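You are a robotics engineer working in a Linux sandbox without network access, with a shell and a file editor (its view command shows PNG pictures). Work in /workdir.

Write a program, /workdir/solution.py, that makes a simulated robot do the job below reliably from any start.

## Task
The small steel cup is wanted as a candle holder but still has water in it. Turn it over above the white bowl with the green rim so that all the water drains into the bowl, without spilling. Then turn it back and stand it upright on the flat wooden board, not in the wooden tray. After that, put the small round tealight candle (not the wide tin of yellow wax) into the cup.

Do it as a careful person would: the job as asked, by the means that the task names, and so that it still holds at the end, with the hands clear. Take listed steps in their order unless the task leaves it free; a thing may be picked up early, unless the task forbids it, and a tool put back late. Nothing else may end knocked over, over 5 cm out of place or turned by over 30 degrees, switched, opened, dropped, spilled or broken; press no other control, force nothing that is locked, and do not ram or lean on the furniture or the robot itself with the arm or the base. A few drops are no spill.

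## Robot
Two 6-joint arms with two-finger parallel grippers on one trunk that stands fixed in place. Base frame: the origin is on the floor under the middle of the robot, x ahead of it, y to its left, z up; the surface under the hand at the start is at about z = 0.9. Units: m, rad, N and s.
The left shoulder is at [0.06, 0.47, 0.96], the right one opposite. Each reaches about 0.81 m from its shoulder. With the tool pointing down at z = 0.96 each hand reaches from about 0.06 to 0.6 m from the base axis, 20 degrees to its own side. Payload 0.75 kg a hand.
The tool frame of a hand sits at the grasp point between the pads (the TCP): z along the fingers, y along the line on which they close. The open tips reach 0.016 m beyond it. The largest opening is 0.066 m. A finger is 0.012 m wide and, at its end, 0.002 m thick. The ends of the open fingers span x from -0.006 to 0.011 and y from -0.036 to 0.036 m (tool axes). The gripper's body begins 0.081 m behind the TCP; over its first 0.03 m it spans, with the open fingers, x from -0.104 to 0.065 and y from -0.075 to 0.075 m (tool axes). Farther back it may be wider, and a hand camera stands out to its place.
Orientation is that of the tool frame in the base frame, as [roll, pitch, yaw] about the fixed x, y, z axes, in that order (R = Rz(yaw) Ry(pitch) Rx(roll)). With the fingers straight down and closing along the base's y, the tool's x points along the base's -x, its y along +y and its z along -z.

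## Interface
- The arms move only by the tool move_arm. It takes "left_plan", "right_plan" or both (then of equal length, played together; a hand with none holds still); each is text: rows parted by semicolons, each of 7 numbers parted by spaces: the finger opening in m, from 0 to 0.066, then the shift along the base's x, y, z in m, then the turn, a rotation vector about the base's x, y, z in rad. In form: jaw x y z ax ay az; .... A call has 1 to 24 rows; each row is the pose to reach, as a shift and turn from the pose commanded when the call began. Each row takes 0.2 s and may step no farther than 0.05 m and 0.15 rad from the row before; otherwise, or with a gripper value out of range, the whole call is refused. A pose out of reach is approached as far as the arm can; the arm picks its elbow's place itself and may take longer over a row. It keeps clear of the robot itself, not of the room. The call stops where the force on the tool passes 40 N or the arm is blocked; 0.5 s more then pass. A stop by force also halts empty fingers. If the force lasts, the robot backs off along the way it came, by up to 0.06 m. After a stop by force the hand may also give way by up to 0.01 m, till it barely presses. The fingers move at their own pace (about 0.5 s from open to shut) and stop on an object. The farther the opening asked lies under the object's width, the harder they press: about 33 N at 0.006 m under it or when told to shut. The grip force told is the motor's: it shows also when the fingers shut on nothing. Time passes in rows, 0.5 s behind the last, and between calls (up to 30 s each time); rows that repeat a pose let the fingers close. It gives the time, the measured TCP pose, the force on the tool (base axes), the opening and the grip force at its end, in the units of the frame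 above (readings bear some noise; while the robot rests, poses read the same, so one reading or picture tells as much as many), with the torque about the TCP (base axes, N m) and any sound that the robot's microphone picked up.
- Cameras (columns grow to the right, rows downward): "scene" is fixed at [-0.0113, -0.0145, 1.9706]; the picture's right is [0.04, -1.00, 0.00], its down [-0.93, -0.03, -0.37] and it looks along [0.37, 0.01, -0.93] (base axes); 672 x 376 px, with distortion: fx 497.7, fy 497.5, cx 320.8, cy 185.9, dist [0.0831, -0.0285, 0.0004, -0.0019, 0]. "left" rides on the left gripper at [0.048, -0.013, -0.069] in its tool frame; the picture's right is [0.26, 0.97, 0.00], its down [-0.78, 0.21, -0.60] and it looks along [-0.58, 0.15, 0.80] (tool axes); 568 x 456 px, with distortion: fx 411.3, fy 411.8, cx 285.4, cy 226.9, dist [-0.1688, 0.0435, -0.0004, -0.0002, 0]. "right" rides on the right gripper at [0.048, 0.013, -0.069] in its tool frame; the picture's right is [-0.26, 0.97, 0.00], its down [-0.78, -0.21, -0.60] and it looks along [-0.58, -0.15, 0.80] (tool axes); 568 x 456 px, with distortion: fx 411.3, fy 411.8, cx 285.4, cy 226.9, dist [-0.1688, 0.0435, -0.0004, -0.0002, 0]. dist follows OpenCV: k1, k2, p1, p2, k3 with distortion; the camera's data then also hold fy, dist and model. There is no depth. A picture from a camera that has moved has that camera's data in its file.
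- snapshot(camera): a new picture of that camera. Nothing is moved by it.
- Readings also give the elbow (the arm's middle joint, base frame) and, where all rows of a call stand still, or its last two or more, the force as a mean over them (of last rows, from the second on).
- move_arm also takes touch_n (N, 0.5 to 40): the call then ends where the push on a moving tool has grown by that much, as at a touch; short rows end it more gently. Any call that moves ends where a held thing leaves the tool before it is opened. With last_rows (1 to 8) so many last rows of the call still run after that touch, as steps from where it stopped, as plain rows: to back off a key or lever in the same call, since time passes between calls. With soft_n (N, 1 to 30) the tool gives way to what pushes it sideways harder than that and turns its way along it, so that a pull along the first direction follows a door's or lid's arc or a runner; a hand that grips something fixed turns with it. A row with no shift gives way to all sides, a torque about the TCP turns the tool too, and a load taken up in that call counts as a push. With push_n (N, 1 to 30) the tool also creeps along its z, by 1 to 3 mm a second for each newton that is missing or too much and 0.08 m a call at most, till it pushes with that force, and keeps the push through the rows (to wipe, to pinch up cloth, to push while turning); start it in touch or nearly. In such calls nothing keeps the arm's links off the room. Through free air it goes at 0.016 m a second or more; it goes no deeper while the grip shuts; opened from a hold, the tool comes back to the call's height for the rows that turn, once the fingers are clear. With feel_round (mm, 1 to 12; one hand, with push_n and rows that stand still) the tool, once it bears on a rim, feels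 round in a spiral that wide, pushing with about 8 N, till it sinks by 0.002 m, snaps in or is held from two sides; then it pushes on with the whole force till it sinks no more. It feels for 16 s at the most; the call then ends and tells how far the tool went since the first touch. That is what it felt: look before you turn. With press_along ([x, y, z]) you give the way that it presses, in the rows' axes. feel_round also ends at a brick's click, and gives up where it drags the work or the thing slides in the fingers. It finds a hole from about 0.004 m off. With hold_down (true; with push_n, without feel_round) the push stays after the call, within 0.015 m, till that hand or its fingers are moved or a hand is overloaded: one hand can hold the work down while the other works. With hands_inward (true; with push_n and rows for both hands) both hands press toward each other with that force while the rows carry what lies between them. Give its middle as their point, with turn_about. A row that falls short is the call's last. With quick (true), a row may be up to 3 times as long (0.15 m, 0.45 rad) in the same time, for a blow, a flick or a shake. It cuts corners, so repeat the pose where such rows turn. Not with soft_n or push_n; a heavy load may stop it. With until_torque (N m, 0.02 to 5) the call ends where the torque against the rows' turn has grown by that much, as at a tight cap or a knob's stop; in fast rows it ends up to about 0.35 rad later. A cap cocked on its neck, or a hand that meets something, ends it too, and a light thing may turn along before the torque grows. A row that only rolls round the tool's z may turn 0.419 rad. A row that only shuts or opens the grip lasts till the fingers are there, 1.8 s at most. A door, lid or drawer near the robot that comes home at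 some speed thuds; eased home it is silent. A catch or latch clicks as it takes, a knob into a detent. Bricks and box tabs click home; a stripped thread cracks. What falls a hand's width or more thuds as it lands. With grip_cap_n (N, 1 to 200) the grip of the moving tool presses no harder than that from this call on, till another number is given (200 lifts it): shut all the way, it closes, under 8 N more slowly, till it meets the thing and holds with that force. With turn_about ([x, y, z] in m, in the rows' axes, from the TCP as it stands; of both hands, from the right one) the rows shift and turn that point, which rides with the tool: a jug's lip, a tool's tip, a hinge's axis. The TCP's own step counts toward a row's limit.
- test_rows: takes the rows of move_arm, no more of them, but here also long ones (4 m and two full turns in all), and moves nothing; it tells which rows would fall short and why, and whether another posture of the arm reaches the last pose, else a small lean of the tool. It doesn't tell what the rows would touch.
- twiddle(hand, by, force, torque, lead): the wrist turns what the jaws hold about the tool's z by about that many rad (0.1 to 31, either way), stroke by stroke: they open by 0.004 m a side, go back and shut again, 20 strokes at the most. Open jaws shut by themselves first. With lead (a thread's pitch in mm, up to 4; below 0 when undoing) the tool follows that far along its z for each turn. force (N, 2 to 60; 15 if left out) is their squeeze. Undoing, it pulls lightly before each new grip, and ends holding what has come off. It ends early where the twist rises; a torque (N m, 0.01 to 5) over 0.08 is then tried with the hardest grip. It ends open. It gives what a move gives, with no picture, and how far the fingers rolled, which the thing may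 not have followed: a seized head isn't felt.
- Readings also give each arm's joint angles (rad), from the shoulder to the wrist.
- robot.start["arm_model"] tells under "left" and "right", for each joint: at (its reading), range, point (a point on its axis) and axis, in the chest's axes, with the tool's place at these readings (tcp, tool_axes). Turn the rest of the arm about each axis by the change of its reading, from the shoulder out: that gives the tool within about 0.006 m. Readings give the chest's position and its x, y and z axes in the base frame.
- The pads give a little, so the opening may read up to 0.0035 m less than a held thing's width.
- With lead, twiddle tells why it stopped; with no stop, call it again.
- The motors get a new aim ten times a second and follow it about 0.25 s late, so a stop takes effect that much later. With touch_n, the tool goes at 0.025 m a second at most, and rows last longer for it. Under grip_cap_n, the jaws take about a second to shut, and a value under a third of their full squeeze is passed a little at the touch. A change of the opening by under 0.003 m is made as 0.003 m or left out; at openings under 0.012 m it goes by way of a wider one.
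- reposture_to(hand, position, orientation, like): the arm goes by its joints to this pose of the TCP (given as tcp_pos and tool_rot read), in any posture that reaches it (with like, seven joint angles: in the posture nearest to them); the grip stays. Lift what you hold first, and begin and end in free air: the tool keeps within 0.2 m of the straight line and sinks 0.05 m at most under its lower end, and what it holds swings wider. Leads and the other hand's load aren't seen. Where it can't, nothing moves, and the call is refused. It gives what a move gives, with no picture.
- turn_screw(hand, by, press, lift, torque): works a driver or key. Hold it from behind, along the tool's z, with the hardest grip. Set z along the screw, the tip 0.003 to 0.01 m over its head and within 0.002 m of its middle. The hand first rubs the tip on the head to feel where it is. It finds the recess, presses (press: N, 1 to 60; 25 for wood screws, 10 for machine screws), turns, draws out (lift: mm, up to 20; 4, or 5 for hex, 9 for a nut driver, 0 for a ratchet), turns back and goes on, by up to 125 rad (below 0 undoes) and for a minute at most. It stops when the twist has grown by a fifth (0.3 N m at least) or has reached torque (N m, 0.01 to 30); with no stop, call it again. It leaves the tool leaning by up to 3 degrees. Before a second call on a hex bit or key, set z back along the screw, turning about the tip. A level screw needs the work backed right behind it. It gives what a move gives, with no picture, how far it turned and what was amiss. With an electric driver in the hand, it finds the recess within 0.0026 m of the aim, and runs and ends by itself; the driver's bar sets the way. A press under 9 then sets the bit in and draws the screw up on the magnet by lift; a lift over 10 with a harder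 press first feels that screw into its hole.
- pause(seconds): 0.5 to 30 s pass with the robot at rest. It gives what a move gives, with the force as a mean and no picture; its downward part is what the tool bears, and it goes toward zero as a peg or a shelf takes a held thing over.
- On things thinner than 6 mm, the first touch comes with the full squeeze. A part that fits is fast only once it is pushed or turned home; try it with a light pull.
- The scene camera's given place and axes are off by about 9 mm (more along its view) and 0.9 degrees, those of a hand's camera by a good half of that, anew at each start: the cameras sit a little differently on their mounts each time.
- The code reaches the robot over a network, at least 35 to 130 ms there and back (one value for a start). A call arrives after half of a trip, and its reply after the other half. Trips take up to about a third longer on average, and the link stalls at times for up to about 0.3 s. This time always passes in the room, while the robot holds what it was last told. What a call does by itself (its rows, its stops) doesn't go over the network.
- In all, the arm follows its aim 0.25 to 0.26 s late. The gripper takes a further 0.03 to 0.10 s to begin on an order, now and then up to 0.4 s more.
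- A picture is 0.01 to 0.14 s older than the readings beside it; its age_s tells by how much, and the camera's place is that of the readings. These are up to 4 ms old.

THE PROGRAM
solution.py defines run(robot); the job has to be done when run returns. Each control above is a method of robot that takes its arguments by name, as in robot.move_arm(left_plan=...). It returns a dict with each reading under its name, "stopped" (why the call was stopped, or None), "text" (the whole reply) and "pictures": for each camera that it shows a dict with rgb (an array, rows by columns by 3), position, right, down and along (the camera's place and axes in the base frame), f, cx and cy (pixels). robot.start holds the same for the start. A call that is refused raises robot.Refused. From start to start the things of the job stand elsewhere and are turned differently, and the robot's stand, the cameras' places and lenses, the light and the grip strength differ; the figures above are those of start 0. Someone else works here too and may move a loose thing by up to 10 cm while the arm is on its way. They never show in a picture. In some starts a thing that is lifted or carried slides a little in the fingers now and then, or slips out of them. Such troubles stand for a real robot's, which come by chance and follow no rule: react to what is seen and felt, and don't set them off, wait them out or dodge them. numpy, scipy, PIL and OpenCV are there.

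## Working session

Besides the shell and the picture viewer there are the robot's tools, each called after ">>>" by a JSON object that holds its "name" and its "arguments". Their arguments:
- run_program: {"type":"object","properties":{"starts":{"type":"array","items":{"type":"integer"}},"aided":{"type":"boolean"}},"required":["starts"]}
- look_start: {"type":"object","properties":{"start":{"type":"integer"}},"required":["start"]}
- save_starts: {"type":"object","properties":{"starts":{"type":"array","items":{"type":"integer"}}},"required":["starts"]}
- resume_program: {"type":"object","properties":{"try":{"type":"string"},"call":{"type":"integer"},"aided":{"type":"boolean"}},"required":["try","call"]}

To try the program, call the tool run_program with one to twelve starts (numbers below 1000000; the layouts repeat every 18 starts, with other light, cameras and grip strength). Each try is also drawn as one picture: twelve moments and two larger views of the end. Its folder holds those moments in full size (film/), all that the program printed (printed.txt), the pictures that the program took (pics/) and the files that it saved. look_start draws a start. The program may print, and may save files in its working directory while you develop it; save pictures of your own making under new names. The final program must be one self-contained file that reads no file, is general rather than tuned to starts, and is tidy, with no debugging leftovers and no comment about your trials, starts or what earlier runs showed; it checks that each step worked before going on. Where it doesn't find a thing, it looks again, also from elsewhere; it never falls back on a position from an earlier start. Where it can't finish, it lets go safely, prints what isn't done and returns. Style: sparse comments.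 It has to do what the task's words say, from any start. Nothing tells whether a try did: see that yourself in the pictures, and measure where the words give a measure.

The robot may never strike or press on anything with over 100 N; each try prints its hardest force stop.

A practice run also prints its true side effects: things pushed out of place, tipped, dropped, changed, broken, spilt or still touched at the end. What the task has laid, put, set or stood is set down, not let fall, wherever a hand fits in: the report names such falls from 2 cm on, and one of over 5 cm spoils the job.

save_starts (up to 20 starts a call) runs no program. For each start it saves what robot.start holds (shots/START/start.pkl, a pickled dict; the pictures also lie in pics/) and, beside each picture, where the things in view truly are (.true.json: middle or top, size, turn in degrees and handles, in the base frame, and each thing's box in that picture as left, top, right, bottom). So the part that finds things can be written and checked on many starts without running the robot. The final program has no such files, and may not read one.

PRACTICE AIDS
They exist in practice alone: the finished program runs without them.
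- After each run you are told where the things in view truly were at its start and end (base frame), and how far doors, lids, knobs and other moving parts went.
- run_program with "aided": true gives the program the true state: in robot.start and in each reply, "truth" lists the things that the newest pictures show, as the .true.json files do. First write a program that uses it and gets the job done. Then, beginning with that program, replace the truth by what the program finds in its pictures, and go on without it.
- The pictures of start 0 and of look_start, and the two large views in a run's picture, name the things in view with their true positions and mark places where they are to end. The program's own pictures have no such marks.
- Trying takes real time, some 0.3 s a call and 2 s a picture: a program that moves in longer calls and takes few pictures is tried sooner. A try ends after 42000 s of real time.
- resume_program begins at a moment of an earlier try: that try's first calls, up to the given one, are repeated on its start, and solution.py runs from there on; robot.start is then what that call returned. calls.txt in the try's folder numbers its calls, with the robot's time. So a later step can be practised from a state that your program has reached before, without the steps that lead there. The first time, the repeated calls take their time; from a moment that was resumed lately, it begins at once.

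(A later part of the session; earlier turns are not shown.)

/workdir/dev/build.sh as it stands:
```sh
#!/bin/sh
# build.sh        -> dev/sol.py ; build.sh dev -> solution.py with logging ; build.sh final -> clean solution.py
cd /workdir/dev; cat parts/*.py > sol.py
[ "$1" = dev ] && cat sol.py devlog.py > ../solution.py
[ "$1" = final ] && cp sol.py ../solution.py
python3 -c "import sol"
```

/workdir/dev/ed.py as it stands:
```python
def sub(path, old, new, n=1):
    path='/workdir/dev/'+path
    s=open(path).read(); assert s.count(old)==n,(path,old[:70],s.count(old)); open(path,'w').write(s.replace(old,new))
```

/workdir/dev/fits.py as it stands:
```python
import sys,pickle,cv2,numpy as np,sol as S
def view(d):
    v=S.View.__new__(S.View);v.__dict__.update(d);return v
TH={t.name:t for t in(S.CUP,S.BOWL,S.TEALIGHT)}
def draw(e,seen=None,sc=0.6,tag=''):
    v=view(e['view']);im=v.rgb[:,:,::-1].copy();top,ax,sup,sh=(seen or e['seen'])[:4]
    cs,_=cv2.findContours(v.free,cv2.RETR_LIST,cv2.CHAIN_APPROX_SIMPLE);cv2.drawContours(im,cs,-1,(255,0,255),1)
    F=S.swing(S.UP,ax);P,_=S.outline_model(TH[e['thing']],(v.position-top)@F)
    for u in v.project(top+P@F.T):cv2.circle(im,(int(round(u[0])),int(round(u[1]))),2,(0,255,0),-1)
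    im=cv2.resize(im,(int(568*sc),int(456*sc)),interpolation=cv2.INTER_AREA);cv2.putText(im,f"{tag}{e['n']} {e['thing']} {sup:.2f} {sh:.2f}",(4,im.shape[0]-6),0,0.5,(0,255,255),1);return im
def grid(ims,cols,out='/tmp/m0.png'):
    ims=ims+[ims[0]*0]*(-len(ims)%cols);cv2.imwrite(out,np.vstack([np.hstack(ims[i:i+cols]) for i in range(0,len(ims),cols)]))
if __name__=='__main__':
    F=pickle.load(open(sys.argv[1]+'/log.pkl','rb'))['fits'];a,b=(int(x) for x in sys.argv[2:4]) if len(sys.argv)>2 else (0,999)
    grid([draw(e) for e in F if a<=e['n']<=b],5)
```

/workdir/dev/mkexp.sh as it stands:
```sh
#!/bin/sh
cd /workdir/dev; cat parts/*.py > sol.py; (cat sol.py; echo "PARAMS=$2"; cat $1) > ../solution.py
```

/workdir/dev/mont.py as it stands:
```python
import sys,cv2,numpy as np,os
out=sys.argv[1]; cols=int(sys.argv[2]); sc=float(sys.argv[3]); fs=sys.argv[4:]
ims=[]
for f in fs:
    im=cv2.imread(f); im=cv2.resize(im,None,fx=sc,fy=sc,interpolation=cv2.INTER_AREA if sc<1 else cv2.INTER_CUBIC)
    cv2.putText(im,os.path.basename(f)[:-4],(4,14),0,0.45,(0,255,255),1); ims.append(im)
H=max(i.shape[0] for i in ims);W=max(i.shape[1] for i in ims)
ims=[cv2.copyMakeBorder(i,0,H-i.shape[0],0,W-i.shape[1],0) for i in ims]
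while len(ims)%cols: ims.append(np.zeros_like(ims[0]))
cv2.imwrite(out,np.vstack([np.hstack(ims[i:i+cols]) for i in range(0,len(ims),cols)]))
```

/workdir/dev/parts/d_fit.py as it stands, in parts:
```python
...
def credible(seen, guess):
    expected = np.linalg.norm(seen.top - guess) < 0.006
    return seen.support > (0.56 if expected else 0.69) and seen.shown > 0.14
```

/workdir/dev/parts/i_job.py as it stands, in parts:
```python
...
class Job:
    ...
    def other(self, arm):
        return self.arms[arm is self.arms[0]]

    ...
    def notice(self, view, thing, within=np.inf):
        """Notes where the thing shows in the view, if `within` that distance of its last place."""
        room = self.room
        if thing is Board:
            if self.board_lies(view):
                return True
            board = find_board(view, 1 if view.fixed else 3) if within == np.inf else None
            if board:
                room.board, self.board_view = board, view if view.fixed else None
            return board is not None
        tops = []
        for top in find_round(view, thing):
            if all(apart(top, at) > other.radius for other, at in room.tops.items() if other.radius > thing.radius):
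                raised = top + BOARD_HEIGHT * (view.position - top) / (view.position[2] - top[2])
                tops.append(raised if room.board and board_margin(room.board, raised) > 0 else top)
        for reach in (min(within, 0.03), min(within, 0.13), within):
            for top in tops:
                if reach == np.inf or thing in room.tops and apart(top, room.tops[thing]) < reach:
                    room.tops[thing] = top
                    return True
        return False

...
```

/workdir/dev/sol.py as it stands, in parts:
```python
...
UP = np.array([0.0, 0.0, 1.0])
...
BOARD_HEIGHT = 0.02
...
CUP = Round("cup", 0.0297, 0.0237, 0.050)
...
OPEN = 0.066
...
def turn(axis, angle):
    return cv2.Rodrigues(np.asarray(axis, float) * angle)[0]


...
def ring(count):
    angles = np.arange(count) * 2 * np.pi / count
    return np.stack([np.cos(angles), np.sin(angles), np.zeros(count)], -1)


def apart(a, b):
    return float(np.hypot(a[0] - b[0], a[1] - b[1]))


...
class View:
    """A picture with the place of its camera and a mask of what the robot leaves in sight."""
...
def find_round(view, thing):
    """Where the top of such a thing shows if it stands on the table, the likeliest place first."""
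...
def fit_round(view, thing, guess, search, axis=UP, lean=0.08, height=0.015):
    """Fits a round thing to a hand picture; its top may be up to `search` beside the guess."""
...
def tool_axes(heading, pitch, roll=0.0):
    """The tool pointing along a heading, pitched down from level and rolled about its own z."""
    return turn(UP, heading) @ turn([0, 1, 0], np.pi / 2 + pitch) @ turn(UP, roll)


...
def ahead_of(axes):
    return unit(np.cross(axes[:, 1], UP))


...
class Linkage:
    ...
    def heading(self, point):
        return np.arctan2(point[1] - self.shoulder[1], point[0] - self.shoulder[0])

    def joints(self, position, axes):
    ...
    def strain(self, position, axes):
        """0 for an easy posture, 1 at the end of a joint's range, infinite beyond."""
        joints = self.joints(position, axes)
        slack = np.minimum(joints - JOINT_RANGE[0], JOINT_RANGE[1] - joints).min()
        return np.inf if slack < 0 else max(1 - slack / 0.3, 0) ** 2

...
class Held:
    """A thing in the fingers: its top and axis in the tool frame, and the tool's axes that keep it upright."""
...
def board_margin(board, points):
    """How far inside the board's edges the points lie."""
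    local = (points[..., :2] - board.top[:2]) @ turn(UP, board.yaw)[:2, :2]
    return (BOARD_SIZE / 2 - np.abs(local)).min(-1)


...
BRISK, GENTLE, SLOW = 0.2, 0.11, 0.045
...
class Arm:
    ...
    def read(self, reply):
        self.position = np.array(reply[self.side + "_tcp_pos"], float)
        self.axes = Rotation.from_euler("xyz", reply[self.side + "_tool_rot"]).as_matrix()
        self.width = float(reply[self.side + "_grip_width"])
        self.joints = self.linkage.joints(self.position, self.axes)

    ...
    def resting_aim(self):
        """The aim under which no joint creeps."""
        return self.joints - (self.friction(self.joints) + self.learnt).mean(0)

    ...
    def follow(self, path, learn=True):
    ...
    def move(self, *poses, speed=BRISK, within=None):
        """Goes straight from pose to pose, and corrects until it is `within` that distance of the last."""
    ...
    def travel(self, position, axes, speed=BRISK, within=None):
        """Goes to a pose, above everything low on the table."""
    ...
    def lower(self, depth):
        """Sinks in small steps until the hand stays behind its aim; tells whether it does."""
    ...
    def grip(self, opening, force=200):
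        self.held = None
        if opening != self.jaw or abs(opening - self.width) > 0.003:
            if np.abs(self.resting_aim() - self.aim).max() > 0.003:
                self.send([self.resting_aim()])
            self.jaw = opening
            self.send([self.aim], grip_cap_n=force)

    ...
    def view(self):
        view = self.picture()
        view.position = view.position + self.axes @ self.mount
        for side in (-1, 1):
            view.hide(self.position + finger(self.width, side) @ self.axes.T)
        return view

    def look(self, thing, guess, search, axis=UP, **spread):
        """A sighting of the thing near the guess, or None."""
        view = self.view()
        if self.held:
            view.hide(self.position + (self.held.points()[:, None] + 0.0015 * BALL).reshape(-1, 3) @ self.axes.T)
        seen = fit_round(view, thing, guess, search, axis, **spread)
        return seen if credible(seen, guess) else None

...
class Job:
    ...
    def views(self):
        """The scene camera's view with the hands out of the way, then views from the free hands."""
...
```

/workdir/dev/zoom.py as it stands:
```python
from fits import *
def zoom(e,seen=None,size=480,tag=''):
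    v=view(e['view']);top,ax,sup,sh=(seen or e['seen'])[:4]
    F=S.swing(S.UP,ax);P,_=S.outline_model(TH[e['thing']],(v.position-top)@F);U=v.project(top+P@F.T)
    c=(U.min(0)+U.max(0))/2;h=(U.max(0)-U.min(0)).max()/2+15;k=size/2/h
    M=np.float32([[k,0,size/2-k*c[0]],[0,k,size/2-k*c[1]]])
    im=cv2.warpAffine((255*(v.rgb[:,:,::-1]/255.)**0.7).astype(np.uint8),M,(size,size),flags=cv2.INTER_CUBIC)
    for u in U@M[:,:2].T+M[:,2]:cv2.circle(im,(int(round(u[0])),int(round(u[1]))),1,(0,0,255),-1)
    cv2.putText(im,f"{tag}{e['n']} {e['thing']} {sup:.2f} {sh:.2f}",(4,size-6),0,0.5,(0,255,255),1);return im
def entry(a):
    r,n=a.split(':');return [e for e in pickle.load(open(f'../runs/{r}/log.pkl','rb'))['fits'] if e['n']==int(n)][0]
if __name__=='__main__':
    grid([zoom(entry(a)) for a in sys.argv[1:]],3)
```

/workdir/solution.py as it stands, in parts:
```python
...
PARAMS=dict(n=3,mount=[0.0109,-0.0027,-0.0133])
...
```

View /tmp/m0.png

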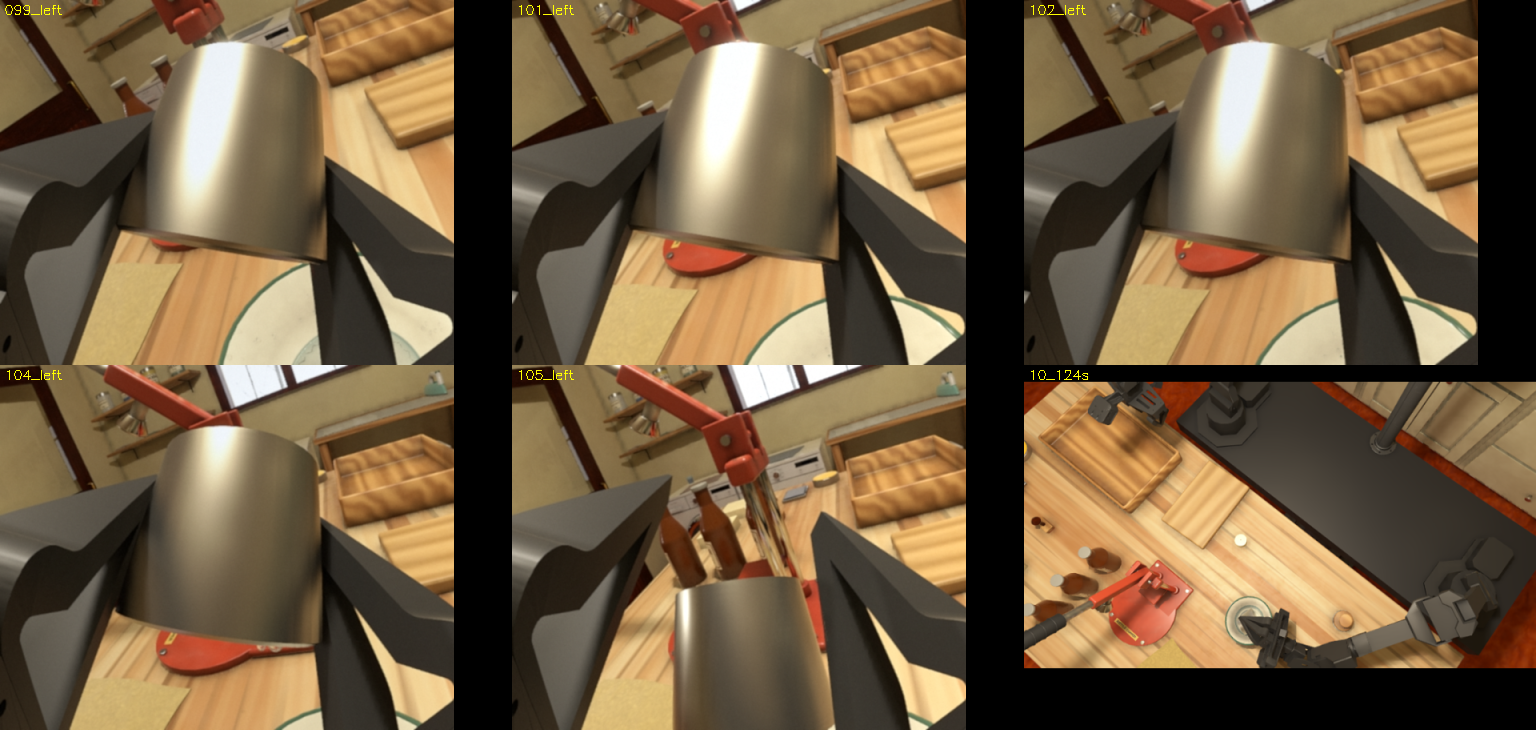

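```bash
cd /workdir/dev && cat > exp_look.py <<'E'


def run(robot):
    import pickle
    P = dict(PARAMS)
    job = Job(robot); room = job.room; arm = job.arms[0]
    arm.mount = np.array(P['mount']); arm.aim = arm.resting_aim()
    bowl = np.array(P['bowl']); out = []
    h = arm.linkage.heading(bowl)
    for pitch, roll, off in ((70, 0, [0.02, 0, -0.12]), (75, 0, [0.015, 0, -0.08]), (80, 0, [0.0, 0, -0.05]), (80, 1.2, [0.0, 0, -0.05]), (80, -1.2, [0.0, 0, -0.05])):
        axes = tool_axes(h, np.radians(pitch), roll)
        arm.travel(bowl + axes @ off, axes)
        v = arm.view(); out.append(dict(vars(v)))
        print(arm.position, np.degrees(arm.joints).round())
    pickle.dump(out, open('views.pkl', 'wb'))
E
./mkexp.sh exp_look.py "dict(bowl=[0.531,0.035,0.955],mount=[0.0109,-0.0027,-0.0133])"
```

```text
(no output)
```

>>> {"name": "resume_program", "arguments": {"try": "018_start8", "call": 73, "aided": true}}

```text
start 8: the program ran to its end; ended at 140 s after 13 calls; force stops 0; side effects: dredger tipped; dredger was dropped, not set down; steel cup was let fall 18 cm into its place; picture: runs/022_start8/film.png
truly, at the start (base frame, m): steel cup middle [0.37, 0.075, 0.925], turned -74.0 degrees; soup bowl middle [0.529, 0.031, 0.928], turned 159.0 degrees; dry cheese board middle [0.347, -0.296, 0.91], turned -176.0 degrees; tealight middle [0.368, -0.138, 0.91], turned -108.0 degrees; comfrey packet middle [0.48, 0.42, 0.909], turned 86.0 degrees; felt waxing pad middle [0.36, 0.238, 0.925], turned 97.0 degrees; bottle capper lever middle [0.703, -0.22, 1.244], turned to -0.0 degrees (shut 0.0, open 53.0); soap press lever middle [0.701, 0.3, 1.113], turned to -0.0 degrees (shut 0.0, open 53.0)
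truly, at the end (base frame, m): steel cup middle [0.525, 0.033, 0.93], turned 37.0 degrees; soup bowl middle [0.528, 0.032, 0.928], turned 160.0 degrees; dry cheese board middle [0.347, -0.296, 0.91], turned -176.0 degrees; tealight middle [0.368, -0.138, 0.91], turned -108.0 degrees; felt waxing pad middle [0.36, 0.238, 0.925], turned 97.0 degrees; rough soap blank middle [0.71, 0.12, 0.915], turned 85.0 degrees; market tray middle [0.4, -0.632, 0.93], turned 90.0 degrees; rough soap blank middle [0.78, 0.12, 0.915], turned 97.0 degrees; comfrey packet middle [0.48, 0.42, 0.909], turned 86.0 degrees; jar wiping rag middle [0.803, -0.033, 0.901], its own corners [[0.723, 0.068, 0.901], [0.702, -0.107, 0.901], [0.878, -0.13, 0.901], [0.899, 0.046, 0.901]], 100% lying open; rough soap blank middle [0.85, 0.12, 0.915], turned 89.0 degrees; cider bottle middle [0.66, -0.39, 0.988], turned 92.0 degrees; bottle capper lever middle [0.703, -0.22, 1.244], turned to -0.0 degrees (shut 0.0, open 53.0)
truly, parts that move: bottle capper lever turns from 0 (shut) to 53 (open) degrees: -0 at the start, -0 to -0 on the way, -0 at the end; soap press lever turns from 0 (shut) to 53 (open) degrees: -0 at the start, -0 to -0 on the way, -0 at the end
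[0.4834 0.0771 1.0536] [-43.  45.  32.   0.  83.   0.]
[0.482  0.0776 1.0288] [-43.  42.  32.   0.  84.   0.]
[0.478  0.0858 0.9934] [-43.  39.  31.  -0.  89.   0.]
[0.4761 0.0827 0.9987] [-43.  39.  31.  -0.  89.  69.]
[0.4761 0.0862 1.004 ] [-43.  40.  31.   0.  89. -69.]
```

```bash
cd /workdir && python dev/mont.py /tmp/m0.png 3 0.8 $(ls runs/022_start8/pics/*left.png | tail -5) runs/018_start8/pics/091_scene.png
```

```text
(no output)
```

View /tmp/m0.png

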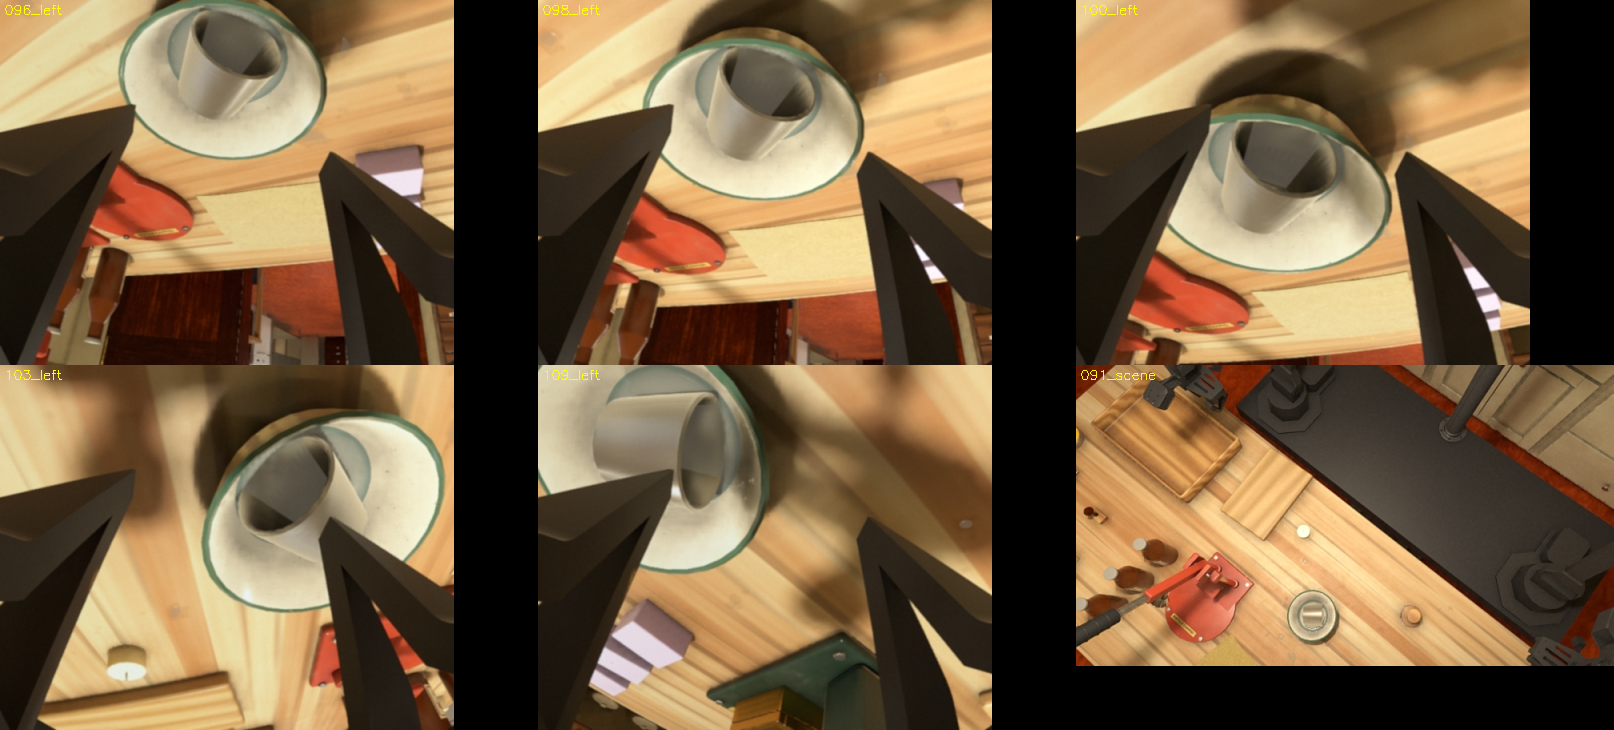

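```bash
cd /workdir/dev && cat > t_lie.py <<'E'
from zoom import *
import time
np.set_printoptions(precision=1,suppress=True,linewidth=200)
V=pickle.load(open(sys.argv[1]+'/views.pkl','rb'))
ims=[]
for d in V:
    v=view(d)
    b=S.fit_round(v,S.BOWL,np.array([0.531,0.035,0.955]),0.03)
    mid=b.top-0.025*S.UP
    t=time.time();R=[]
    for a in S.ring(16):
        s=S.fit_round(v,S.CUP,mid+0.025*a,0.012,a,lean=0.15,height=0.008);R.append(s)
    R.sort(key=lambda s:-s.support*s.shown**0.2)
    print('bowl',b.top*1000,round(b.support,2),f'{time.time()-t:.1f}s')
    for s in R[:4]: print('   ',(s.top-0.025*s.axis-b.top)*1000,np.degrees([np.arctan2(s.axis[1],s.axis[0]),np.arccos(s.axis[2])]),round(s.support,2),round(s.shown,2))
    ims.append(zoom(dict(view=d,thing='cup',n=0,seen=tuple(R[0])),size=320))
grid(ims,5)
E
python t_lie.py ../runs/022_start8
```

```text
bowl [527.2  37.2 952.7] 0.92 5.2s
    [ -3.6   0.6 -23.1] [126.7  86.7] 0.81 1.0
    [ -5.2   1.9 -19. ] [126.6  90.1] 0.69 1.0
    [-26.6  14.2   3.9] [-58.5 106.7] 0.65 1.0
    [-15.5  -6.5 -14.3] [-68.   90.9] 0.61 1.0
bowl [526.7  37.4 952. ] 0.86 5.7s
    [ -4.6   1.2 -21.6] [125.4  84.7] 0.78 1.0
    [-29.2  16.9   3.6] [-59.3 110.9] 0.66 1.0
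    [ -4.8   1.2 -20.8] [123.3  89.3] 0.62 1.0
    [-10.6  -9.6 -17.8] [-67.5  88.9] 0.6 0.99
bowl [524.5  36.8 954.2] 0.92 5.8s
    [  1.3  -2.8 -27.6] [124.7  85.6] 0.77 1.0
    [-20.3  13.3  -9.3] [-57.9 109.9] 0.67 1.0
    [-11.  -13.3 -11. ] [-76.   76.7] 0.69 0.78
    [-23.4   8.6  -4.3] [-66.3 100.3] 0.63 0.84
bowl [529.8  35.4 952.7] 0.94 5.8s
    [ -5.8   4.6 -21.3] [125.8  84.5] 0.8 0.88
    [ -6.5   5.9 -20. ] [126.3  84.9] 0.79 0.89
    [ -7.8  17.2 -21.7] [33.2 78.5] 0.6 0.93
    [ -9.   -0.1 -51.1] [13.5 86. ] 0.59 0.96
bowl [524.3  34.5 953.1] 0.89 6.5s
    [ -1.2   0.4 -24.3] [129.9  84.4] 0.83 0.86
    [ -1.3   0.5 -24. ] [127.7  86.1] 0.83 0.85
    [ 22.2  -8.5 -54.4] [-54.7  87.8] 0.7 0.77
    [ -3.1   1.5 -21.3] [126.2  92.8] 0.68 0.86
```

View /tmp/m0.png

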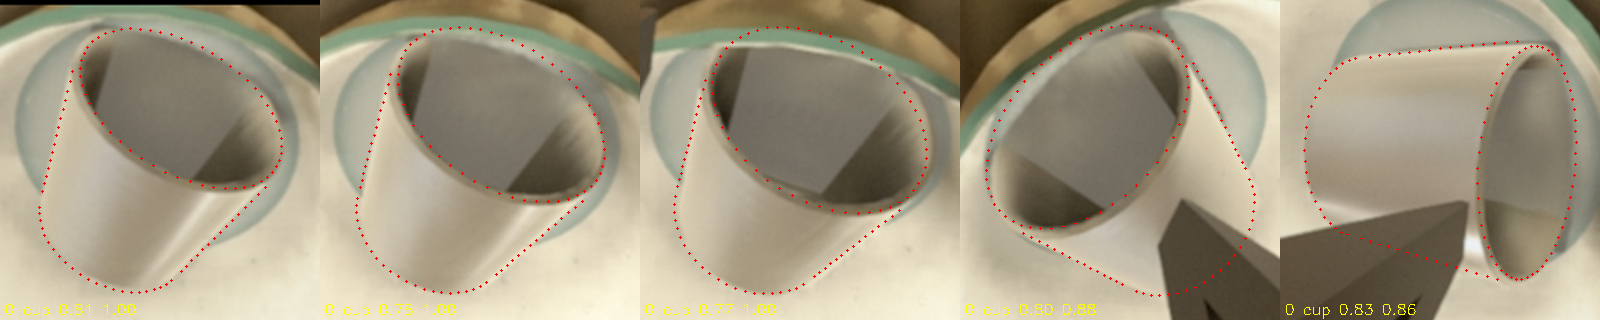

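```bash
cd /workdir/dev && python - <<'E'
import pickle,numpy as np
s=pickle.load(open('../shots/8/start.pkl','rb'))
print(np.round(s['arm_model']['left']['range'],2).tolist())
E
cat > exp_resc.py <<'E'


def run(robot):
    P = dict(PARAMS)
    np.set_printoptions(precision=1, suppress=True)
    job = Job(robot); room = job.room; arm = job.arms[0]
    arm.mount = np.array(P['mount']); arm.aim = arm.resting_aim()
    def tr(tag):
        o = robot.snapshot(camera=arm.side)
        print(tag, arm.position * 1000, np.degrees(arm.joints), arm.width, [(t['name'], t['centre'], t['tilt']) for t in o['truth'] if t['name'] in ('steel cup', 'soup bowl')])
    a = turn(UP, np.radians(126)) @ [1, 0, 0]; mid = np.array([0.525, 0.037, 0.930]); top = mid + 0.025 * a
    axes = tool_axes(np.radians(-54), np.radians(62))
    arm.travel(mid + axes @ [0.005, 0, -0.075], axes)
    for back in (0.05, 0.03):
        seen = arm.look(CUP, top, 0.012, a); print(seen)
        top, a = seen.top, seen.axis
        axes = tool_axes(np.arctan2(-a[1], -a[0]), np.radians(62))
        grasp = top - 0.02 * a - axes @ [0.003, 0, 0.006]
        arm.move((grasp - back * axes[:, 2], axes), speed=SLOW, within=0.002)
    arm.move((grasp, axes), speed=SLOW, within=0.002); tr('at')
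    arm.grip(0); tr('closed')
    arm.held = Held(CUP, (top - arm.position) @ arm.axes, a @ arm.axes)
    arm.move((arm.position + 0.05 * UP - 0.02 * ahead_of(axes), axes), speed=SLOW); tr('lifted')
    arm.move((np.array([0.38, 0.10, 1.07]), axes), speed=GENTLE); tr('over')
    h = arm.linkage.heading(arm.position)
    for slew in (0.3, -0.3):
        goal = tool_axes(h + slew, np.radians(50), np.pi)
        j = arm.linkage.joints(arm.position, goal); print(np.degrees(j), arm.linkage.strain(arm.position, goal))
    goal = tool_axes(h + 0.6, np.radians(48), np.pi); j = arm.linkage.joints(arm.position, goal); print(np.degrees(j))
    arm.follow(np.linspace(arm.joints, j, 24)[1:]); tr('turned')
    print('cup axis', arm.axes @ arm.held.axis)
    arm.move((arm.position - 0.11 * UP, goal), speed=GENTLE); tr('low')
    print(arm.lower(0.05)); tr('down')
    arm.grip(OPEN); tr('open')
    arm.move((arm.position - 0.05 * goal[:, 2] + 0.02 * UP, goal), speed=SLOW); tr('away')
E
./mkexp.sh exp_resc.py "dict(mount=[0.0109,-0.0027,-0.0133])"
```

```text
[[-3.05, 3.05], [-1.82, 1.22], [0.0, 0.0], [0.03, 3.11], [-3.05, 3.05], [-1.83, 2.2], [-3.05, 3.05]]
```

>>> {"name": "resume_program", "arguments": {"try": "018_start8", "call": 73, "aided": true}}

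```text
start 8: the program crashed; ended at 123 s after 2 calls; force stops 0; side effects: dredger tipped; dredger was dropped, not set down; steel cup was let fall 18 cm into its place; picture: runs/023_start8/film.png
truly, at the start (base frame, m): steel cup middle [0.37, 0.075, 0.925], turned -74.0 degrees; soup bowl middle [0.529, 0.031, 0.928], turned 159.0 degrees; dry cheese board middle [0.347, -0.296, 0.91], turned -176.0 degrees; tealight middle [0.368, -0.138, 0.91], turned -108.0 degrees; comfrey packet middle [0.48, 0.42, 0.909], turned 86.0 degrees; felt waxing pad middle [0.36, 0.238, 0.925], turned 97.0 degrees; bottle capper lever middle [0.703, -0.22, 1.244], turned to -0.0 degrees (shut 0.0, open 53.0); soap press lever middle [0.701, 0.3, 1.113], turned to -0.0 degrees (shut 0.0, open 53.0)
truly, at the end (base frame, m): steel cup middle [0.525, 0.033, 0.93], turned 37.0 degrees; soup bowl middle [0.528, 0.032, 0.928], turned 160.0 degrees; dry cheese board middle [0.347, -0.296, 0.91], turned -176.0 degrees; tealight middle [0.368, -0.138, 0.91], turned -108.0 degrees; felt waxing pad middle [0.36, 0.238, 0.925], turned 97.0 degrees; rough soap blank middle [0.71, 0.12, 0.915], turned 85.0 degrees; rough soap blank middle [0.78, 0.12, 0.915], turned 97.0 degrees; market tray middle [0.4, -0.632, 0.93], turned 90.0 degrees; jar wiping rag middle [0.803, -0.033, 0.901], its own corners [[0.723, 0.068, 0.901], [0.702, -0.107, 0.901], [0.878, -0.13, 0.901], [0.899, 0.046, 0.901]], 100% lying open; cider bottle middle [0.66, -0.39, 0.988], turned 92.0 degrees; bottle capper lever middle [0.703, -0.22, 1.244], turned to -0.0 degrees (shut 0.0, open 53.0)
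truly, parts that move: bottle capper lever turns from 0 (shut) to 53 (open) degrees: -0 at the start, -0 to -0 on the way, -0 at the end; soap press lever turns from 0 (shut) to 53 (open) degrees: -0 at the start, -0 to -0 on the way, -0 at the end
None
Traceback (most recent call last):
  File "solution.py", line 1414, in run
    top, a = seen.top, seen.axis
             ^^^^^^^^
AttributeError: 'NoneType' object has no attribute 'top'
```

```bash
cd /workdir/dev && python - <<'E'
s=open('exp_resc.py').read()
a=s.index("    arm.travel(mid + axes");b=s.index("    arm.move((grasp, axes), speed=SLOW, within=0.002); tr('at')")
s=s[:a]+'''    look = tool_axes(np.radians(-43), np.radians(72))
    arm.travel(mid + 0.025 * UP + look @ [0.01, 0, -0.07], look)
    seen = fit_round(arm.view(), CUP, top, 0.012, a, lean=0.15, height=0.008); print(seen.top * 1000, seen.axis * 100, seen.support)
    top, a = seen.top, seen.axis
    axes = tool_axes(np.arctan2(-a[1], -a[0]), np.radians(64))
    grasp = top - 0.02 * a - axes @ [0.003, 0, 0.008]
    for back in (0.05, 0.03):
        arm.move((grasp - back * axes[:, 2], axes), speed=SLOW, within=0.002); tr('back')
'''+s[b:]
open('exp_resc.py','w').write(s)
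E
./mkexp.sh exp_resc.py "dict(mount=[0.0109,-0.0027,-0.0133])"
```

```text
(no output)
```

>>> {"name": "resume_program", "arguments": {"try": "018_start8", "call": 73, "aided": true}}

```text
start 8: the program ran to its end; ended at 159 s after 34 calls; force stops 0; side effects: none; picture: runs/024_start8/film.png
truly, at the start (base frame, m): steel cup middle [0.37, 0.075, 0.925], turned -74.0 degrees; soup bowl middle [0.529, 0.031, 0.928], turned 159.0 degrees; dry cheese board middle [0.347, -0.296, 0.91], turned -176.0 degrees; tealight middle [0.368, -0.138, 0.91], turned -108.0 degrees; comfrey packet middle [0.48, 0.42, 0.909], turned 86.0 degrees; felt waxing pad middle [0.36, 0.238, 0.925], turned 97.0 degrees; bottle capper lever middle [0.703, -0.22, 1.244], turned to -0.0 degrees (shut 0.0, open 53.0); soap press lever middle [0.701, 0.3, 1.113], turned to -0.0 degrees (shut 0.0, open 53.0)
truly, at the end (base frame, m): steel cup middle [0.378, 0.088, 0.925], turned -123.0 degrees; soup bowl middle [0.517, 0.039, 0.928], turned 155.0 degrees; dry cheese board middle [0.347, -0.296, 0.91], turned -176.0 degrees; tealight middle [0.368, -0.138, 0.91], turned -108.0 degrees; felt waxing pad middle [0.36, 0.238, 0.925], turned 97.0 degrees; market tray middle [0.4, -0.632, 0.93], turned 90.0 degrees; cider bottle middle [0.66, -0.39, 0.988], turned 92.0 degrees
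truly, parts that move: bottle capper lever turns from 0 (shut) to 53 (open) degrees: -0 at the start, -0 to -0 on the way, -0 at the end; soap press lever turns from 0 (shut) to 53 (open) degrees: -0 at the start, -0 to -0 on the way, -0 at the end
[508.7  58.1 931.3] [-57.4  81.5   8. ] 0.7582533305298239
back [508.5  60.1 983.3] [-40.3  43.6  45.2  -7.2  63.   15.8] 0.066 [('steel cup', [0.525, 0.033, 0.93], 86), ('soup bowl', [0.528, 0.032, 0.928], 0)]
back [514.2  54.5 964.3] [-40.4  41.2  44.6  -7.1  61.3  16.2] 0.066 [('steel cup', [0.525, 0.033, 0.93], 86), ('soup bowl', [0.528, 0.032, 0.928], 0)]
at [520.6  42.7 944.7] [-40.9  37.8  42.4  -7.2  59.5  16.5] 0.0642 [('steel cup', [0.523, 0.034, 0.932], 89), ('soup bowl', [0.527, 0.033, 0.93], 4)]
closed [519.8  42.5 944.4] [-40.9  37.8  42.4  -7.4  59.7  16.9] 0.0521 [('steel cup', [0.525, 0.033, 0.93], 86), ('soup bowl', [0.528, 0.032, 0.928], 0)]
lifted [505.7  62.  992.1] [-40.3  43.5  43.1  -7.2  66.2  16.3] 0.0521 [('steel cup', [0.51, 0.052, 0.977], 85), ('soup bowl', [0.521, 0.037, 0.928], 0)]
over [ 374.9   97.3 1066.5] [-48.6  70.2  70.3  -3.2  65.    7.1] 0.0521 [('steel cup', [0.379, 0.087, 1.052], 85), ('soup bowl', [0.517, 0.039, 0.928], 0)]
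[-55.7  76.8  84.2  20.2  46.8 147.7] 0.06815329482384286
[ -43.9   76.8   84.2  -20.2   46.8 -147.7] 0.06815329482384362
[-61.1  73.4  80.7  35.2  56.1 121.2]
turned [ 375.7   98.5 1066.6] [-60.9  72.9  79.6  34.4  57.6 121.3] 0.0521 [('steel cup', [0.383, 0.09, 1.053], 17), ('soup bowl', [0.517, 0.039, 0.928], 0)]
cup axis [ 0.3 -0.1  1. ]
low [374.8  97.4 942.8] [-61.1  65.7  94.7  47.4  40.7 103.9] 0.0512 [('steel cup', [0.382, 0.09, 0.931], 18), ('soup bowl', [0.517, 0.039, 0.928], 0)]
True
down [375.6  96.1 942.5] [-61.2  65.7  95.1  48.8  39.8 103. ] 0.0512 [('steel cup', [0.383, 0.089, 0.931], 17), ('soup bowl', [0.517, 0.039, 0.928], 0)]
open [375.4  96.3 942.4] [-61.2  65.6  94.9  48.4  40.1 103.3] 0.066 [('steel cup', [0.378, 0.088, 0.925], 0), ('soup bowl', [0.517, 0.039, 0.928], 0)]
away [ 344.6  101.  1008.7] [-65.   74.2  93.2  42.5  48.9 106.8] 0.066 [('steel cup', [0.378, 0.088, 0.925], 0), ('soup bowl', [0.517, 0.039, 0.928], 0)]
```

```bash
cd /workdir/dev && cat > t_hand.py <<'E'
from zoom import *
import glob,json,time
np.set_printoptions(precision=0,suppress=True,linewidth=200)
def load(f):
    d=json.load(open(f[:-4]+'.json'));d['rgb']=cv2.imread(f)[:,:,::-1].copy();return S.View(d)
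seen=set();ims=[]
for f in sorted(glob.glob('../runs/018_start8/pics/*t.png')):
    if int(f.split('/')[-1][:3])<93: continue
    v=load(f)
    if v.position[2]<1.2: continue
    key=tuple((v.position*30).round())
    for T in (S.CUP,S.TEALIGHT,S.BOWL):
        for top in S.find_round(v,T):
            k=(key,T.name,tuple((top*50).round()))
            if k in seen: continue
            seen.add(k)
            s=S.fit_round(v,T,top,0.01)
            print(f.split('/')[-1],T.name,top*1000,'fit off',(s.top-top)*1000,round(s.support,2),round(s.shown,2))
E
python t_hand.py
```

```text
094_left.png cup [484.  72. 950.] fit off [-8. -9.  7.] 0.56 1.0
094_left.png bowl [510.  44. 955.] fit off [ 14. -12. -13.] 0.94 1.0
099_left.png tealight [ 354. -124.  918.] fit off [ 13. -18. -16.] 0.91 1.0
105_right.png tealight [ 368. -154.  918.] fit off [ 1.  2. -4.] 0.92 1.0
105_right.png bowl [514.   8. 955.] fit off [ 8.  8. -7.] 0.95 1.0
109_right.png tealight [ 382. -148.  918.] fit off [-9. -2.  9.] 0.93 1.0
112_right.png cup [ 478. -640.  950.] fit off [-11.  15.  28.] 0.62 1.0
118_left.png cup [484.  70. 950.] fit off [-5. -8.  3.] 0.56 1.0
118_left.png bowl [508.  44. 955.] fit off [ 16. -12. -14.] 0.94 1.0
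161_left.png cup [624. 294. 950.] fit off [-65.  15.  33.] 0.51 1.0
171_left.png tealight [ 358. -120.  918.] fit off [  6. -17. -14.] 0.9 1.0
175_left.png tealight [ 354. -124.  918.] fit off [ 13. -18. -16.] 0.91 1.0
185_right.png cup [ 318. -110.  950.] fit off [-2. -4. 30.] 0.62 1.0
188_right.png cup [ 466. -636.  950.] fit off [-7.  8. 28.] 0.62 1.0
```

```bash
cd /workdir/dev && python - <<'E'
from ed import sub
sub('parts/i_job.py','''            if all(apart(top, at) > other.radius for other, at in room.tops.items() if other.radius > thing.radius):
                raised = top + BOARD_HEIGHT * (view.position - top) / (view.position[2] - top[2])
                tops.append(raised if room.board and board_margin(room.board, raised) > 0 else top)
''','''            raised = top + BOARD_HEIGHT * (view.position - top) / (view.position[2] - top[2])
            top = raised if room.board and board_margin(room.board, raised) > 0 else top
            if all(apart(top, at) > other.radius for other, at in room.tops.items() if other.radius > thing.radius):
                if view.fixed or fit_round(view, thing, top, 0.01).support > 0.72:
                    tops.append(top)
''')
sub('parts/d_fit.py','''    return seen.support > (0.56 if expected else 0.69) and seen.shown > 0.14
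''','''    return seen.support > (0.56 if expected else 0.69) and seen.shown > 0.14 and abs(seen.top[2] - guess[2]) < 0.03
''')
E
./build.sh dev
cat > brief.py <<'E'
import sys,re,glob
for run in sorted(glob.glob('/workdir/runs/'+sys.argv[1]+'*')):
    L=open(run+'/log.txt').read().split('\n');out=[];last=None
    for i,l in enumerate(L):
        n=l.split(' ')[0][1:]
        if 'PICK' in l: out.append(n+':'+l.split('PICK ')[1].replace('pitch ','').replace('slew ','').replace('right','R').replace('left','L'));last=None
        elif 'FAILED' in l: out.append(n+':FAIL')
        elif 'STOPPED' in l: out.append(n+':STOP '+l.split('):')[-1][:30])
        elif 'HEARD' in l: out.append(n+':'+l.split('HEARD')[1])
        elif 'check_hold top' in l:
            t=[float(x) for x in l.split('top [')[1].split(']')[0].split()]
            if last and sum((a-b)**2 for a,b in zip(t,last))**.5>5: out.append(f'{n}:slide {last}->{t}')
            last=t
        elif 'RELEASE' in l: out.append(n+':rel '+' '.join(re.findall(r'\[0\..*?\] tilt \d+',l)))
        elif 'lower' in l: out.append(n+':lower '+l.split('bottom')[-1])
    print(run.split('/')[-1],' | '.join(out))
E
python brief.py 018_start[456]
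```

```text
018_start4 6:L cup 45 30 | 45:lower  901.8 | 51:R cup 60 0 | 55:FAIL | 60:R cup 60 0 | 84:lower  919.2 | 92:R tealight 72 15 | 119:rel [0.334, -0.261, 0.945] tilt 0 [0.333, -0.262, 0.974] tilt 2
018_start5 7:L cup 55 -60 | 49:lower  922.9 | 58:R tealight 80 0 | 63:FAIL | 69:R tealight 90 0 | 94:rel [0.351, -0.107, 0.945] tilt 0 [0.352, -0.107, 0.965] tilt 3 | 99:rel [0.351, -0.107, 0.945] tilt 0 [0.353, -0.107, 0.965] tilt 3
018_start6 7:L cup 68 30 | 29:lower  900.9 | 34:R cup 45 0 | 71:lower  923.6 | 79:R tealight 80 -30 | 110:rel [0.405, -0.256, 0.945] tilt 0 [0.403, -0.256, 0.971] tilt 1
```

>>> {"name": "run_program", "arguments": {"starts": [0,1,3,7,9,10], "aided": true}}

```text
start 0: the program ran to its end; ended at 180 s after 119 calls; force stops 0; side effects: none; picture: runs/025_start0/film.png
truly, at the start (base frame, m): steel cup middle [0.375, 0.148, 0.925], turned 165.0 degrees; soup bowl middle [0.467, 0.028, 0.928], turned -8.0 degrees; dry cheese board middle [0.452, -0.213, 0.91], turned 6.0 degrees; tealight middle [0.322, -0.05, 0.91], turned -126.0 degrees; felt waxing pad middle [0.41, 0.374, 0.925], turned 97.0 degrees; market tray middle [0.45, -0.496, 0.93], turned 90.0 degrees; comfrey packet middle [0.53, 0.57, 0.909], turned 86.0 degrees
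truly, at the end (base frame, m): steel cup middle [0.455, -0.212, 0.945], turned 90.0 degrees; soup bowl middle [0.467, 0.028, 0.928], turned -8.0 degrees; dry cheese board middle [0.452, -0.213, 0.91], turned 6.0 degrees; tealight middle [0.455, -0.211, 0.934], turned -104.0 degrees; felt waxing pad middle [0.41, 0.374, 0.925], turned 97.0 degrees; market tray middle [0.45, -0.496, 0.93], turned 90.0 degrees; comfrey packet middle [0.53, 0.57, 0.909], turned 86.0 degrees
truly, parts that move: bottle capper lever turns from 0 (shut) to 53 (open) degrees: -0 at the start, -0 to -0 on the way, -0 at the end
The job is done.

start 1: the program ran to its end; ended at 133 s after 98 calls; force stops 0; side effects: none; picture: runs/025_start1/film.png
truly, at the start (base frame, m): steel cup middle [0.389, 0.182, 0.925], turned 178.0 degrees; soup bowl middle [0.545, 0.202, 0.928], turned 122.0 degrees; dry cheese board middle [0.428, -0.168, 0.91], turned -178.0 degrees; tealight middle [0.342, -0.022, 0.91], turned -142.0 degrees; market tray middle [0.449, -0.5, 0.93], turned 90.0 degrees; felt waxing pad middle [0.409, 0.37, 0.925], turned 97.0 degrees; cider bottle middle [0.66, -0.29, 0.988], turned 92.0 degrees
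truly, at the end (base frame, m): steel cup middle [0.375, -0.159, 0.945], turned 135.0 degrees; soup bowl middle [0.545, 0.202, 0.928], turned 122.0 degrees; dry cheese board middle [0.428, -0.168, 0.91], turned -178.0 degrees; tealight middle [0.375, -0.16, 0.934], turned -154.0 degrees; market tray middle [0.449, -0.5, 0.93], turned 90.0 degrees; felt waxing pad middle [0.409, 0.37, 0.925], turned 97.0 degrees; comfrey packet middle [0.48, 0.52, 0.909], turned 86.0 degrees; soap press lever middle [0.701, 0.4, 1.113], turned to -0.0 degrees (shut 0.0, open 53.0)
truly, parts that move: soap press lever turns from 0 (shut) to 53 (open) degrees: -0 at the start, -0 to -0 on the way, -0 at the end; bottle capper lever turns from 0 (shut) to 53 (open) degrees: -0 at the start, -0 to -0 on the way, -0 at the end
The job is done.

start 3: the program ran to its end; ended at 137 s after 106 calls; force stops 0; side effects: none; picture: runs/025_start3/film.png
truly, at the start (base frame, m): steel cup middle [0.467, 0.26, 0.925], turned -101.0 degrees; soup bowl middle [0.458, 0.113, 0.928], turned 156.0 degrees; dry cheese board middle [0.417, -0.165, 0.91], turned -71.0 degrees; tealight middle [0.285, 0.027, 0.91], turned 68.0 degrees; market tray middle [0.37, -0.5, 0.93], turned 90.0 degrees; felt waxing pad middle [0.33, 0.37, 0.925], turned 97.0 degrees; open board wax tin middle [0.56, -0.73, 0.912], turned -90.0 degrees; cider bottle middle [0.66, -0.29, 0.988], turned 92.0 degrees
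truly, at the end (base frame, m): steel cup middle [0.409, -0.135, 0.945], turned -78.0 degrees; soup bowl middle [0.458, 0.113, 0.928], turned 156.0 degrees; dry cheese board middle [0.417, -0.165, 0.91], turned -71.0 degrees; tealight middle [0.409, -0.136, 0.934], turned 48.0 degrees; market tray middle [0.37, -0.5, 0.93], turned 90.0 degrees; felt waxing pad middle [0.33, 0.37, 0.925], turned 97.0 degrees; open board wax tin middle [0.56, -0.73, 0.912], turned -90.0 degrees; comfrey packet middle [0.48, 0.52, 0.909], turned 86.0 degrees; cider bottle middle [0.66, -0.29, 0.988], turned 92.0 degrees
truly, parts that move: soap press lever turns from 0 (shut) to 53 (open) degrees: -0 at the start, -0 to -0 on the way, -0 at the end; bottle capper lever turns from 0 (shut) to 53 (open) degrees: -0 at the start, -0 to -0 on the way, -0 at the end
The job is done.

start 7: the program ran to its end; ended at 194 s after 143 calls; force stops 0; side effects: none; picture: runs/025_start7/film.png
truly, at the start (base frame, m): steel cup middle [0.323, 0.199, 0.925], turned -174.0 degrees; soup bowl middle [0.435, 0.057, 0.928], turned 127.0 degrees; dry cheese board middle [0.388, -0.193, 0.91], turned -77.0 degrees; tealight middle [0.292, 0.085, 0.91], turned 173.0 degrees; market tray middle [0.4, -0.521, 0.93], turned 90.0 degrees; felt waxing pad middle [0.36, 0.349, 0.925], turned 97.0 degrees
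truly, at the end (base frame, m): steel cup middle [0.38, -0.144, 0.945], turned 154.0 degrees; soup bowl middle [0.435, 0.057, 0.928], turned 127.0 degrees; dry cheese board middle [0.388, -0.193, 0.91], turned -77.0 degrees; tealight middle [0.38, -0.144, 0.934], turned -161.0 degrees; market tray middle [0.4, -0.521, 0.93], turned 90.0 degrees; felt waxing pad middle [0.36, 0.349, 0.925], turned 97.0 degrees; comfrey packet middle [0.48, 0.57, 0.909], turned 86.0 degrees; soap press lever middle [0.701, 0.45, 1.113], turned to -0.0 degrees (shut 0.0, open 53.0)
truly, parts that move: soap press lever turns from 0 (shut) to 53 (open) degrees: -0 at the start, -0 to -0 on the way, -0 at the end; bottle capper lever turns from 0 (shut) to 53 (open) degrees: -0 at the start, -0 to -0 on the way, -0 at the end
the tealight is not where it was seen
The job is done.

start 9: the program ran to its end; ended at 187 s after 133 calls; force stops 0; side effects: none; picture: runs/025_start9/film.png
truly, at the start (base frame, m): steel cup middle [0.308, 0.178, 0.925], turned 100.0 degrees; soup bowl middle [0.474, 0.135, 0.928], turned 49.0 degrees; dry cheese board middle [0.347, -0.119, 0.91], turned 151.0 degrees; tealight middle [0.316, 0.105, 0.91], turned 28.0 degrees; market tray middle [0.353, -0.45, 0.93], turned 90.0 degrees; felt waxing pad middle [0.313, 0.42, 0.925], turned 97.0 degrees; open board wax tin middle [0.543, -0.68, 0.912], turned -90.0 degrees; soap press lever middle [0.701, 0.45, 1.113], turned to -0.0 degrees (shut 0.0, open 53.0); comfrey packet middle [0.48, 0.57, 0.909], turned 86.0 degrees; ink pad middle [0.633, -0.63, 0.906], turned 90.0 degrees
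truly, at the end (base frame, m): steel cup middle [0.346, -0.109, 0.945], turned 109.0 degrees; soup bowl middle [0.474, 0.135, 0.928], turned 49.0 degrees; dry cheese board middle [0.347, -0.119, 0.91], turned 151.0 degrees; tealight middle [0.345, -0.109, 0.934], turned 17.0 degrees; felt waxing pad middle [0.313, 0.42, 0.925], turned 97.0 degrees; market tray middle [0.353, -0.45, 0.93], turned 90.0 degrees; comfrey packet middle [0.48, 0.57, 0.909], turned 86.0 degrees; soap press lever middle [0.701, 0.45, 1.113], turned to -0.0 degrees (shut 0.0, open 53.0); open board wax tin middle [0.543, -0.68, 0.912], turned -90.0 degrees
truly, parts that move: soap press lever turns from 0 (shut) to 53 (open) degrees: -0 at the start, -0 to -0 on the way, -0 at the end; bottle capper lever turns from 0 (shut) to 53 (open) degrees: -0 at the start, -0 to -0 on the way, -0 at the end
The job is done.

start 10: the program ran to its end; ended at 156 s after 110 calls; force stops 0; side effects: none; picture: runs/025_start10/film.png
truly, at the start (base frame, m): steel cup middle [0.298, 0.196, 0.925], turned -49.0 degrees; soup bowl middle [0.522, 0.097, 0.928], turned -114.0 degrees; dry cheese board middle [0.388, -0.161, 0.91], turned 2.0 degrees; tealight middle [0.394, 0.035, 0.91], turned -132.0 degrees; market tray middle [0.338, -0.5, 0.93], turned 90.0 degrees; felt waxing pad middle [0.298, 0.37, 0.925], turned 97.0 degrees; open board wax tin middle [0.528, -0.73, 0.912], turned -90.0 degrees
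truly, at the end (base frame, m): steel cup middle [0.358, -0.128, 0.945], turned -85.0 degrees; soup bowl middle [0.522, 0.097, 0.928], turned -115.0 degrees; dry cheese board middle [0.388, -0.161, 0.91], turned 2.0 degrees; tealight middle [0.358, -0.129, 0.934], turned -128.0 degrees; market tray middle [0.338, -0.5, 0.93], turned 90.0 degrees; felt waxing pad middle [0.298, 0.37, 0.925], turned 97.0 degrees; open board wax tin middle [0.528, -0.73, 0.912], turned -90.0 degrees; comfrey packet middle [0.48, 0.52, 0.909], turned 86.0 degrees
truly, parts that move: soap press lever turns from 0 (shut) to 53 (open) degrees: -0 at the start, -0 to -0 on the way, -0 at the end; bottle capper lever turns from 0 (shut) to 53 (open) degrees: -0 at the start, -0 to -0 on the way, -0 at the end
the tealight is not where it was seen
The job is done.
```

```bash
cd /workdir/dev && python brief.py 025
```

```text
025_start0 6:L cup 50 -45 | 44:lower  895.8 | 50:R cup 50 0 | 73:lower  923.7 | 81:R tealight 90 -45 | 105:rel [0.455, -0.212, 0.945] tilt 0 [0.456, -0.213, 0.966] tilt 2
025_start1 7:L cup 45 30 | 49:lower  915.0 | 58:R tealight 90 0 | 84:rel [0.374, -0.158, 0.945] tilt 0 [0.375, -0.159, 0.972] tilt 2
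025_start10 7:L cup 45 30 | 23:slide [-12.4, -0.3, -14.1]->[-15.4, -0.5, -19.3] | 32:slide [-15.7, -1.9, -18.1]->[-18.5, 3.0, -18.0] | 36:slide [-18.5, 3.0, -18.0]->[-15.9, -0.3, -22.5] | 49:lower  919.0 | 58:R tealight 72 0 | 61:FAIL | 67:R tealight 80 -15 | 93:rel [0.358, -0.128, 0.945] tilt 0 [0.358, -0.128, 0.974] tilt 3
025_start3 7:L cup 45 -60 | 35:slide [-12.4, -0.4, -14.2]->[-13.9, 0.0, -20.7] | 48:lower  918.4 | 57:R tealight 90 0 | 89:rel [0.409, -0.136, 0.945] tilt 0 [0.412, -0.135, 0.97] tilt 3
025_start7 7:L cup 45 30 | 53:lower  917.1 | 62:R tealight 72 -15 | 67:FAIL | 73:L tealight 72 0 | 98:lower  899.2 | 99:rel [0.38, -0.144, 0.945] tilt 0 [0.311, -0.02, 0.91] tilt 0 | 105:R tealight 90 0 | 119:slide [4.6, -1.8, 5.1]->[4.5, -1.0, 10.3] | 130:rel [0.38, -0.144, 0.945] tilt 0 [0.38, -0.144, 0.967] tilt 6
025_start9 7:L cup 50 -30 | 33:slide [-11.3, 0.5, -11.8]->[-9.7, 0.2, -17.2] | 51:lower  920.8 | 60:L tealight 90 0 | 83:lower  898.6 | 84:rel [0.346, -0.109, 0.945] tilt 0 [0.296, 0.073, 0.91] tilt 0 | 89:R tealight 72 0 | 119:rel [0.346, -0.109, 0.945] tilt 0 [0.345, -0.109, 0.967] tilt 0
```

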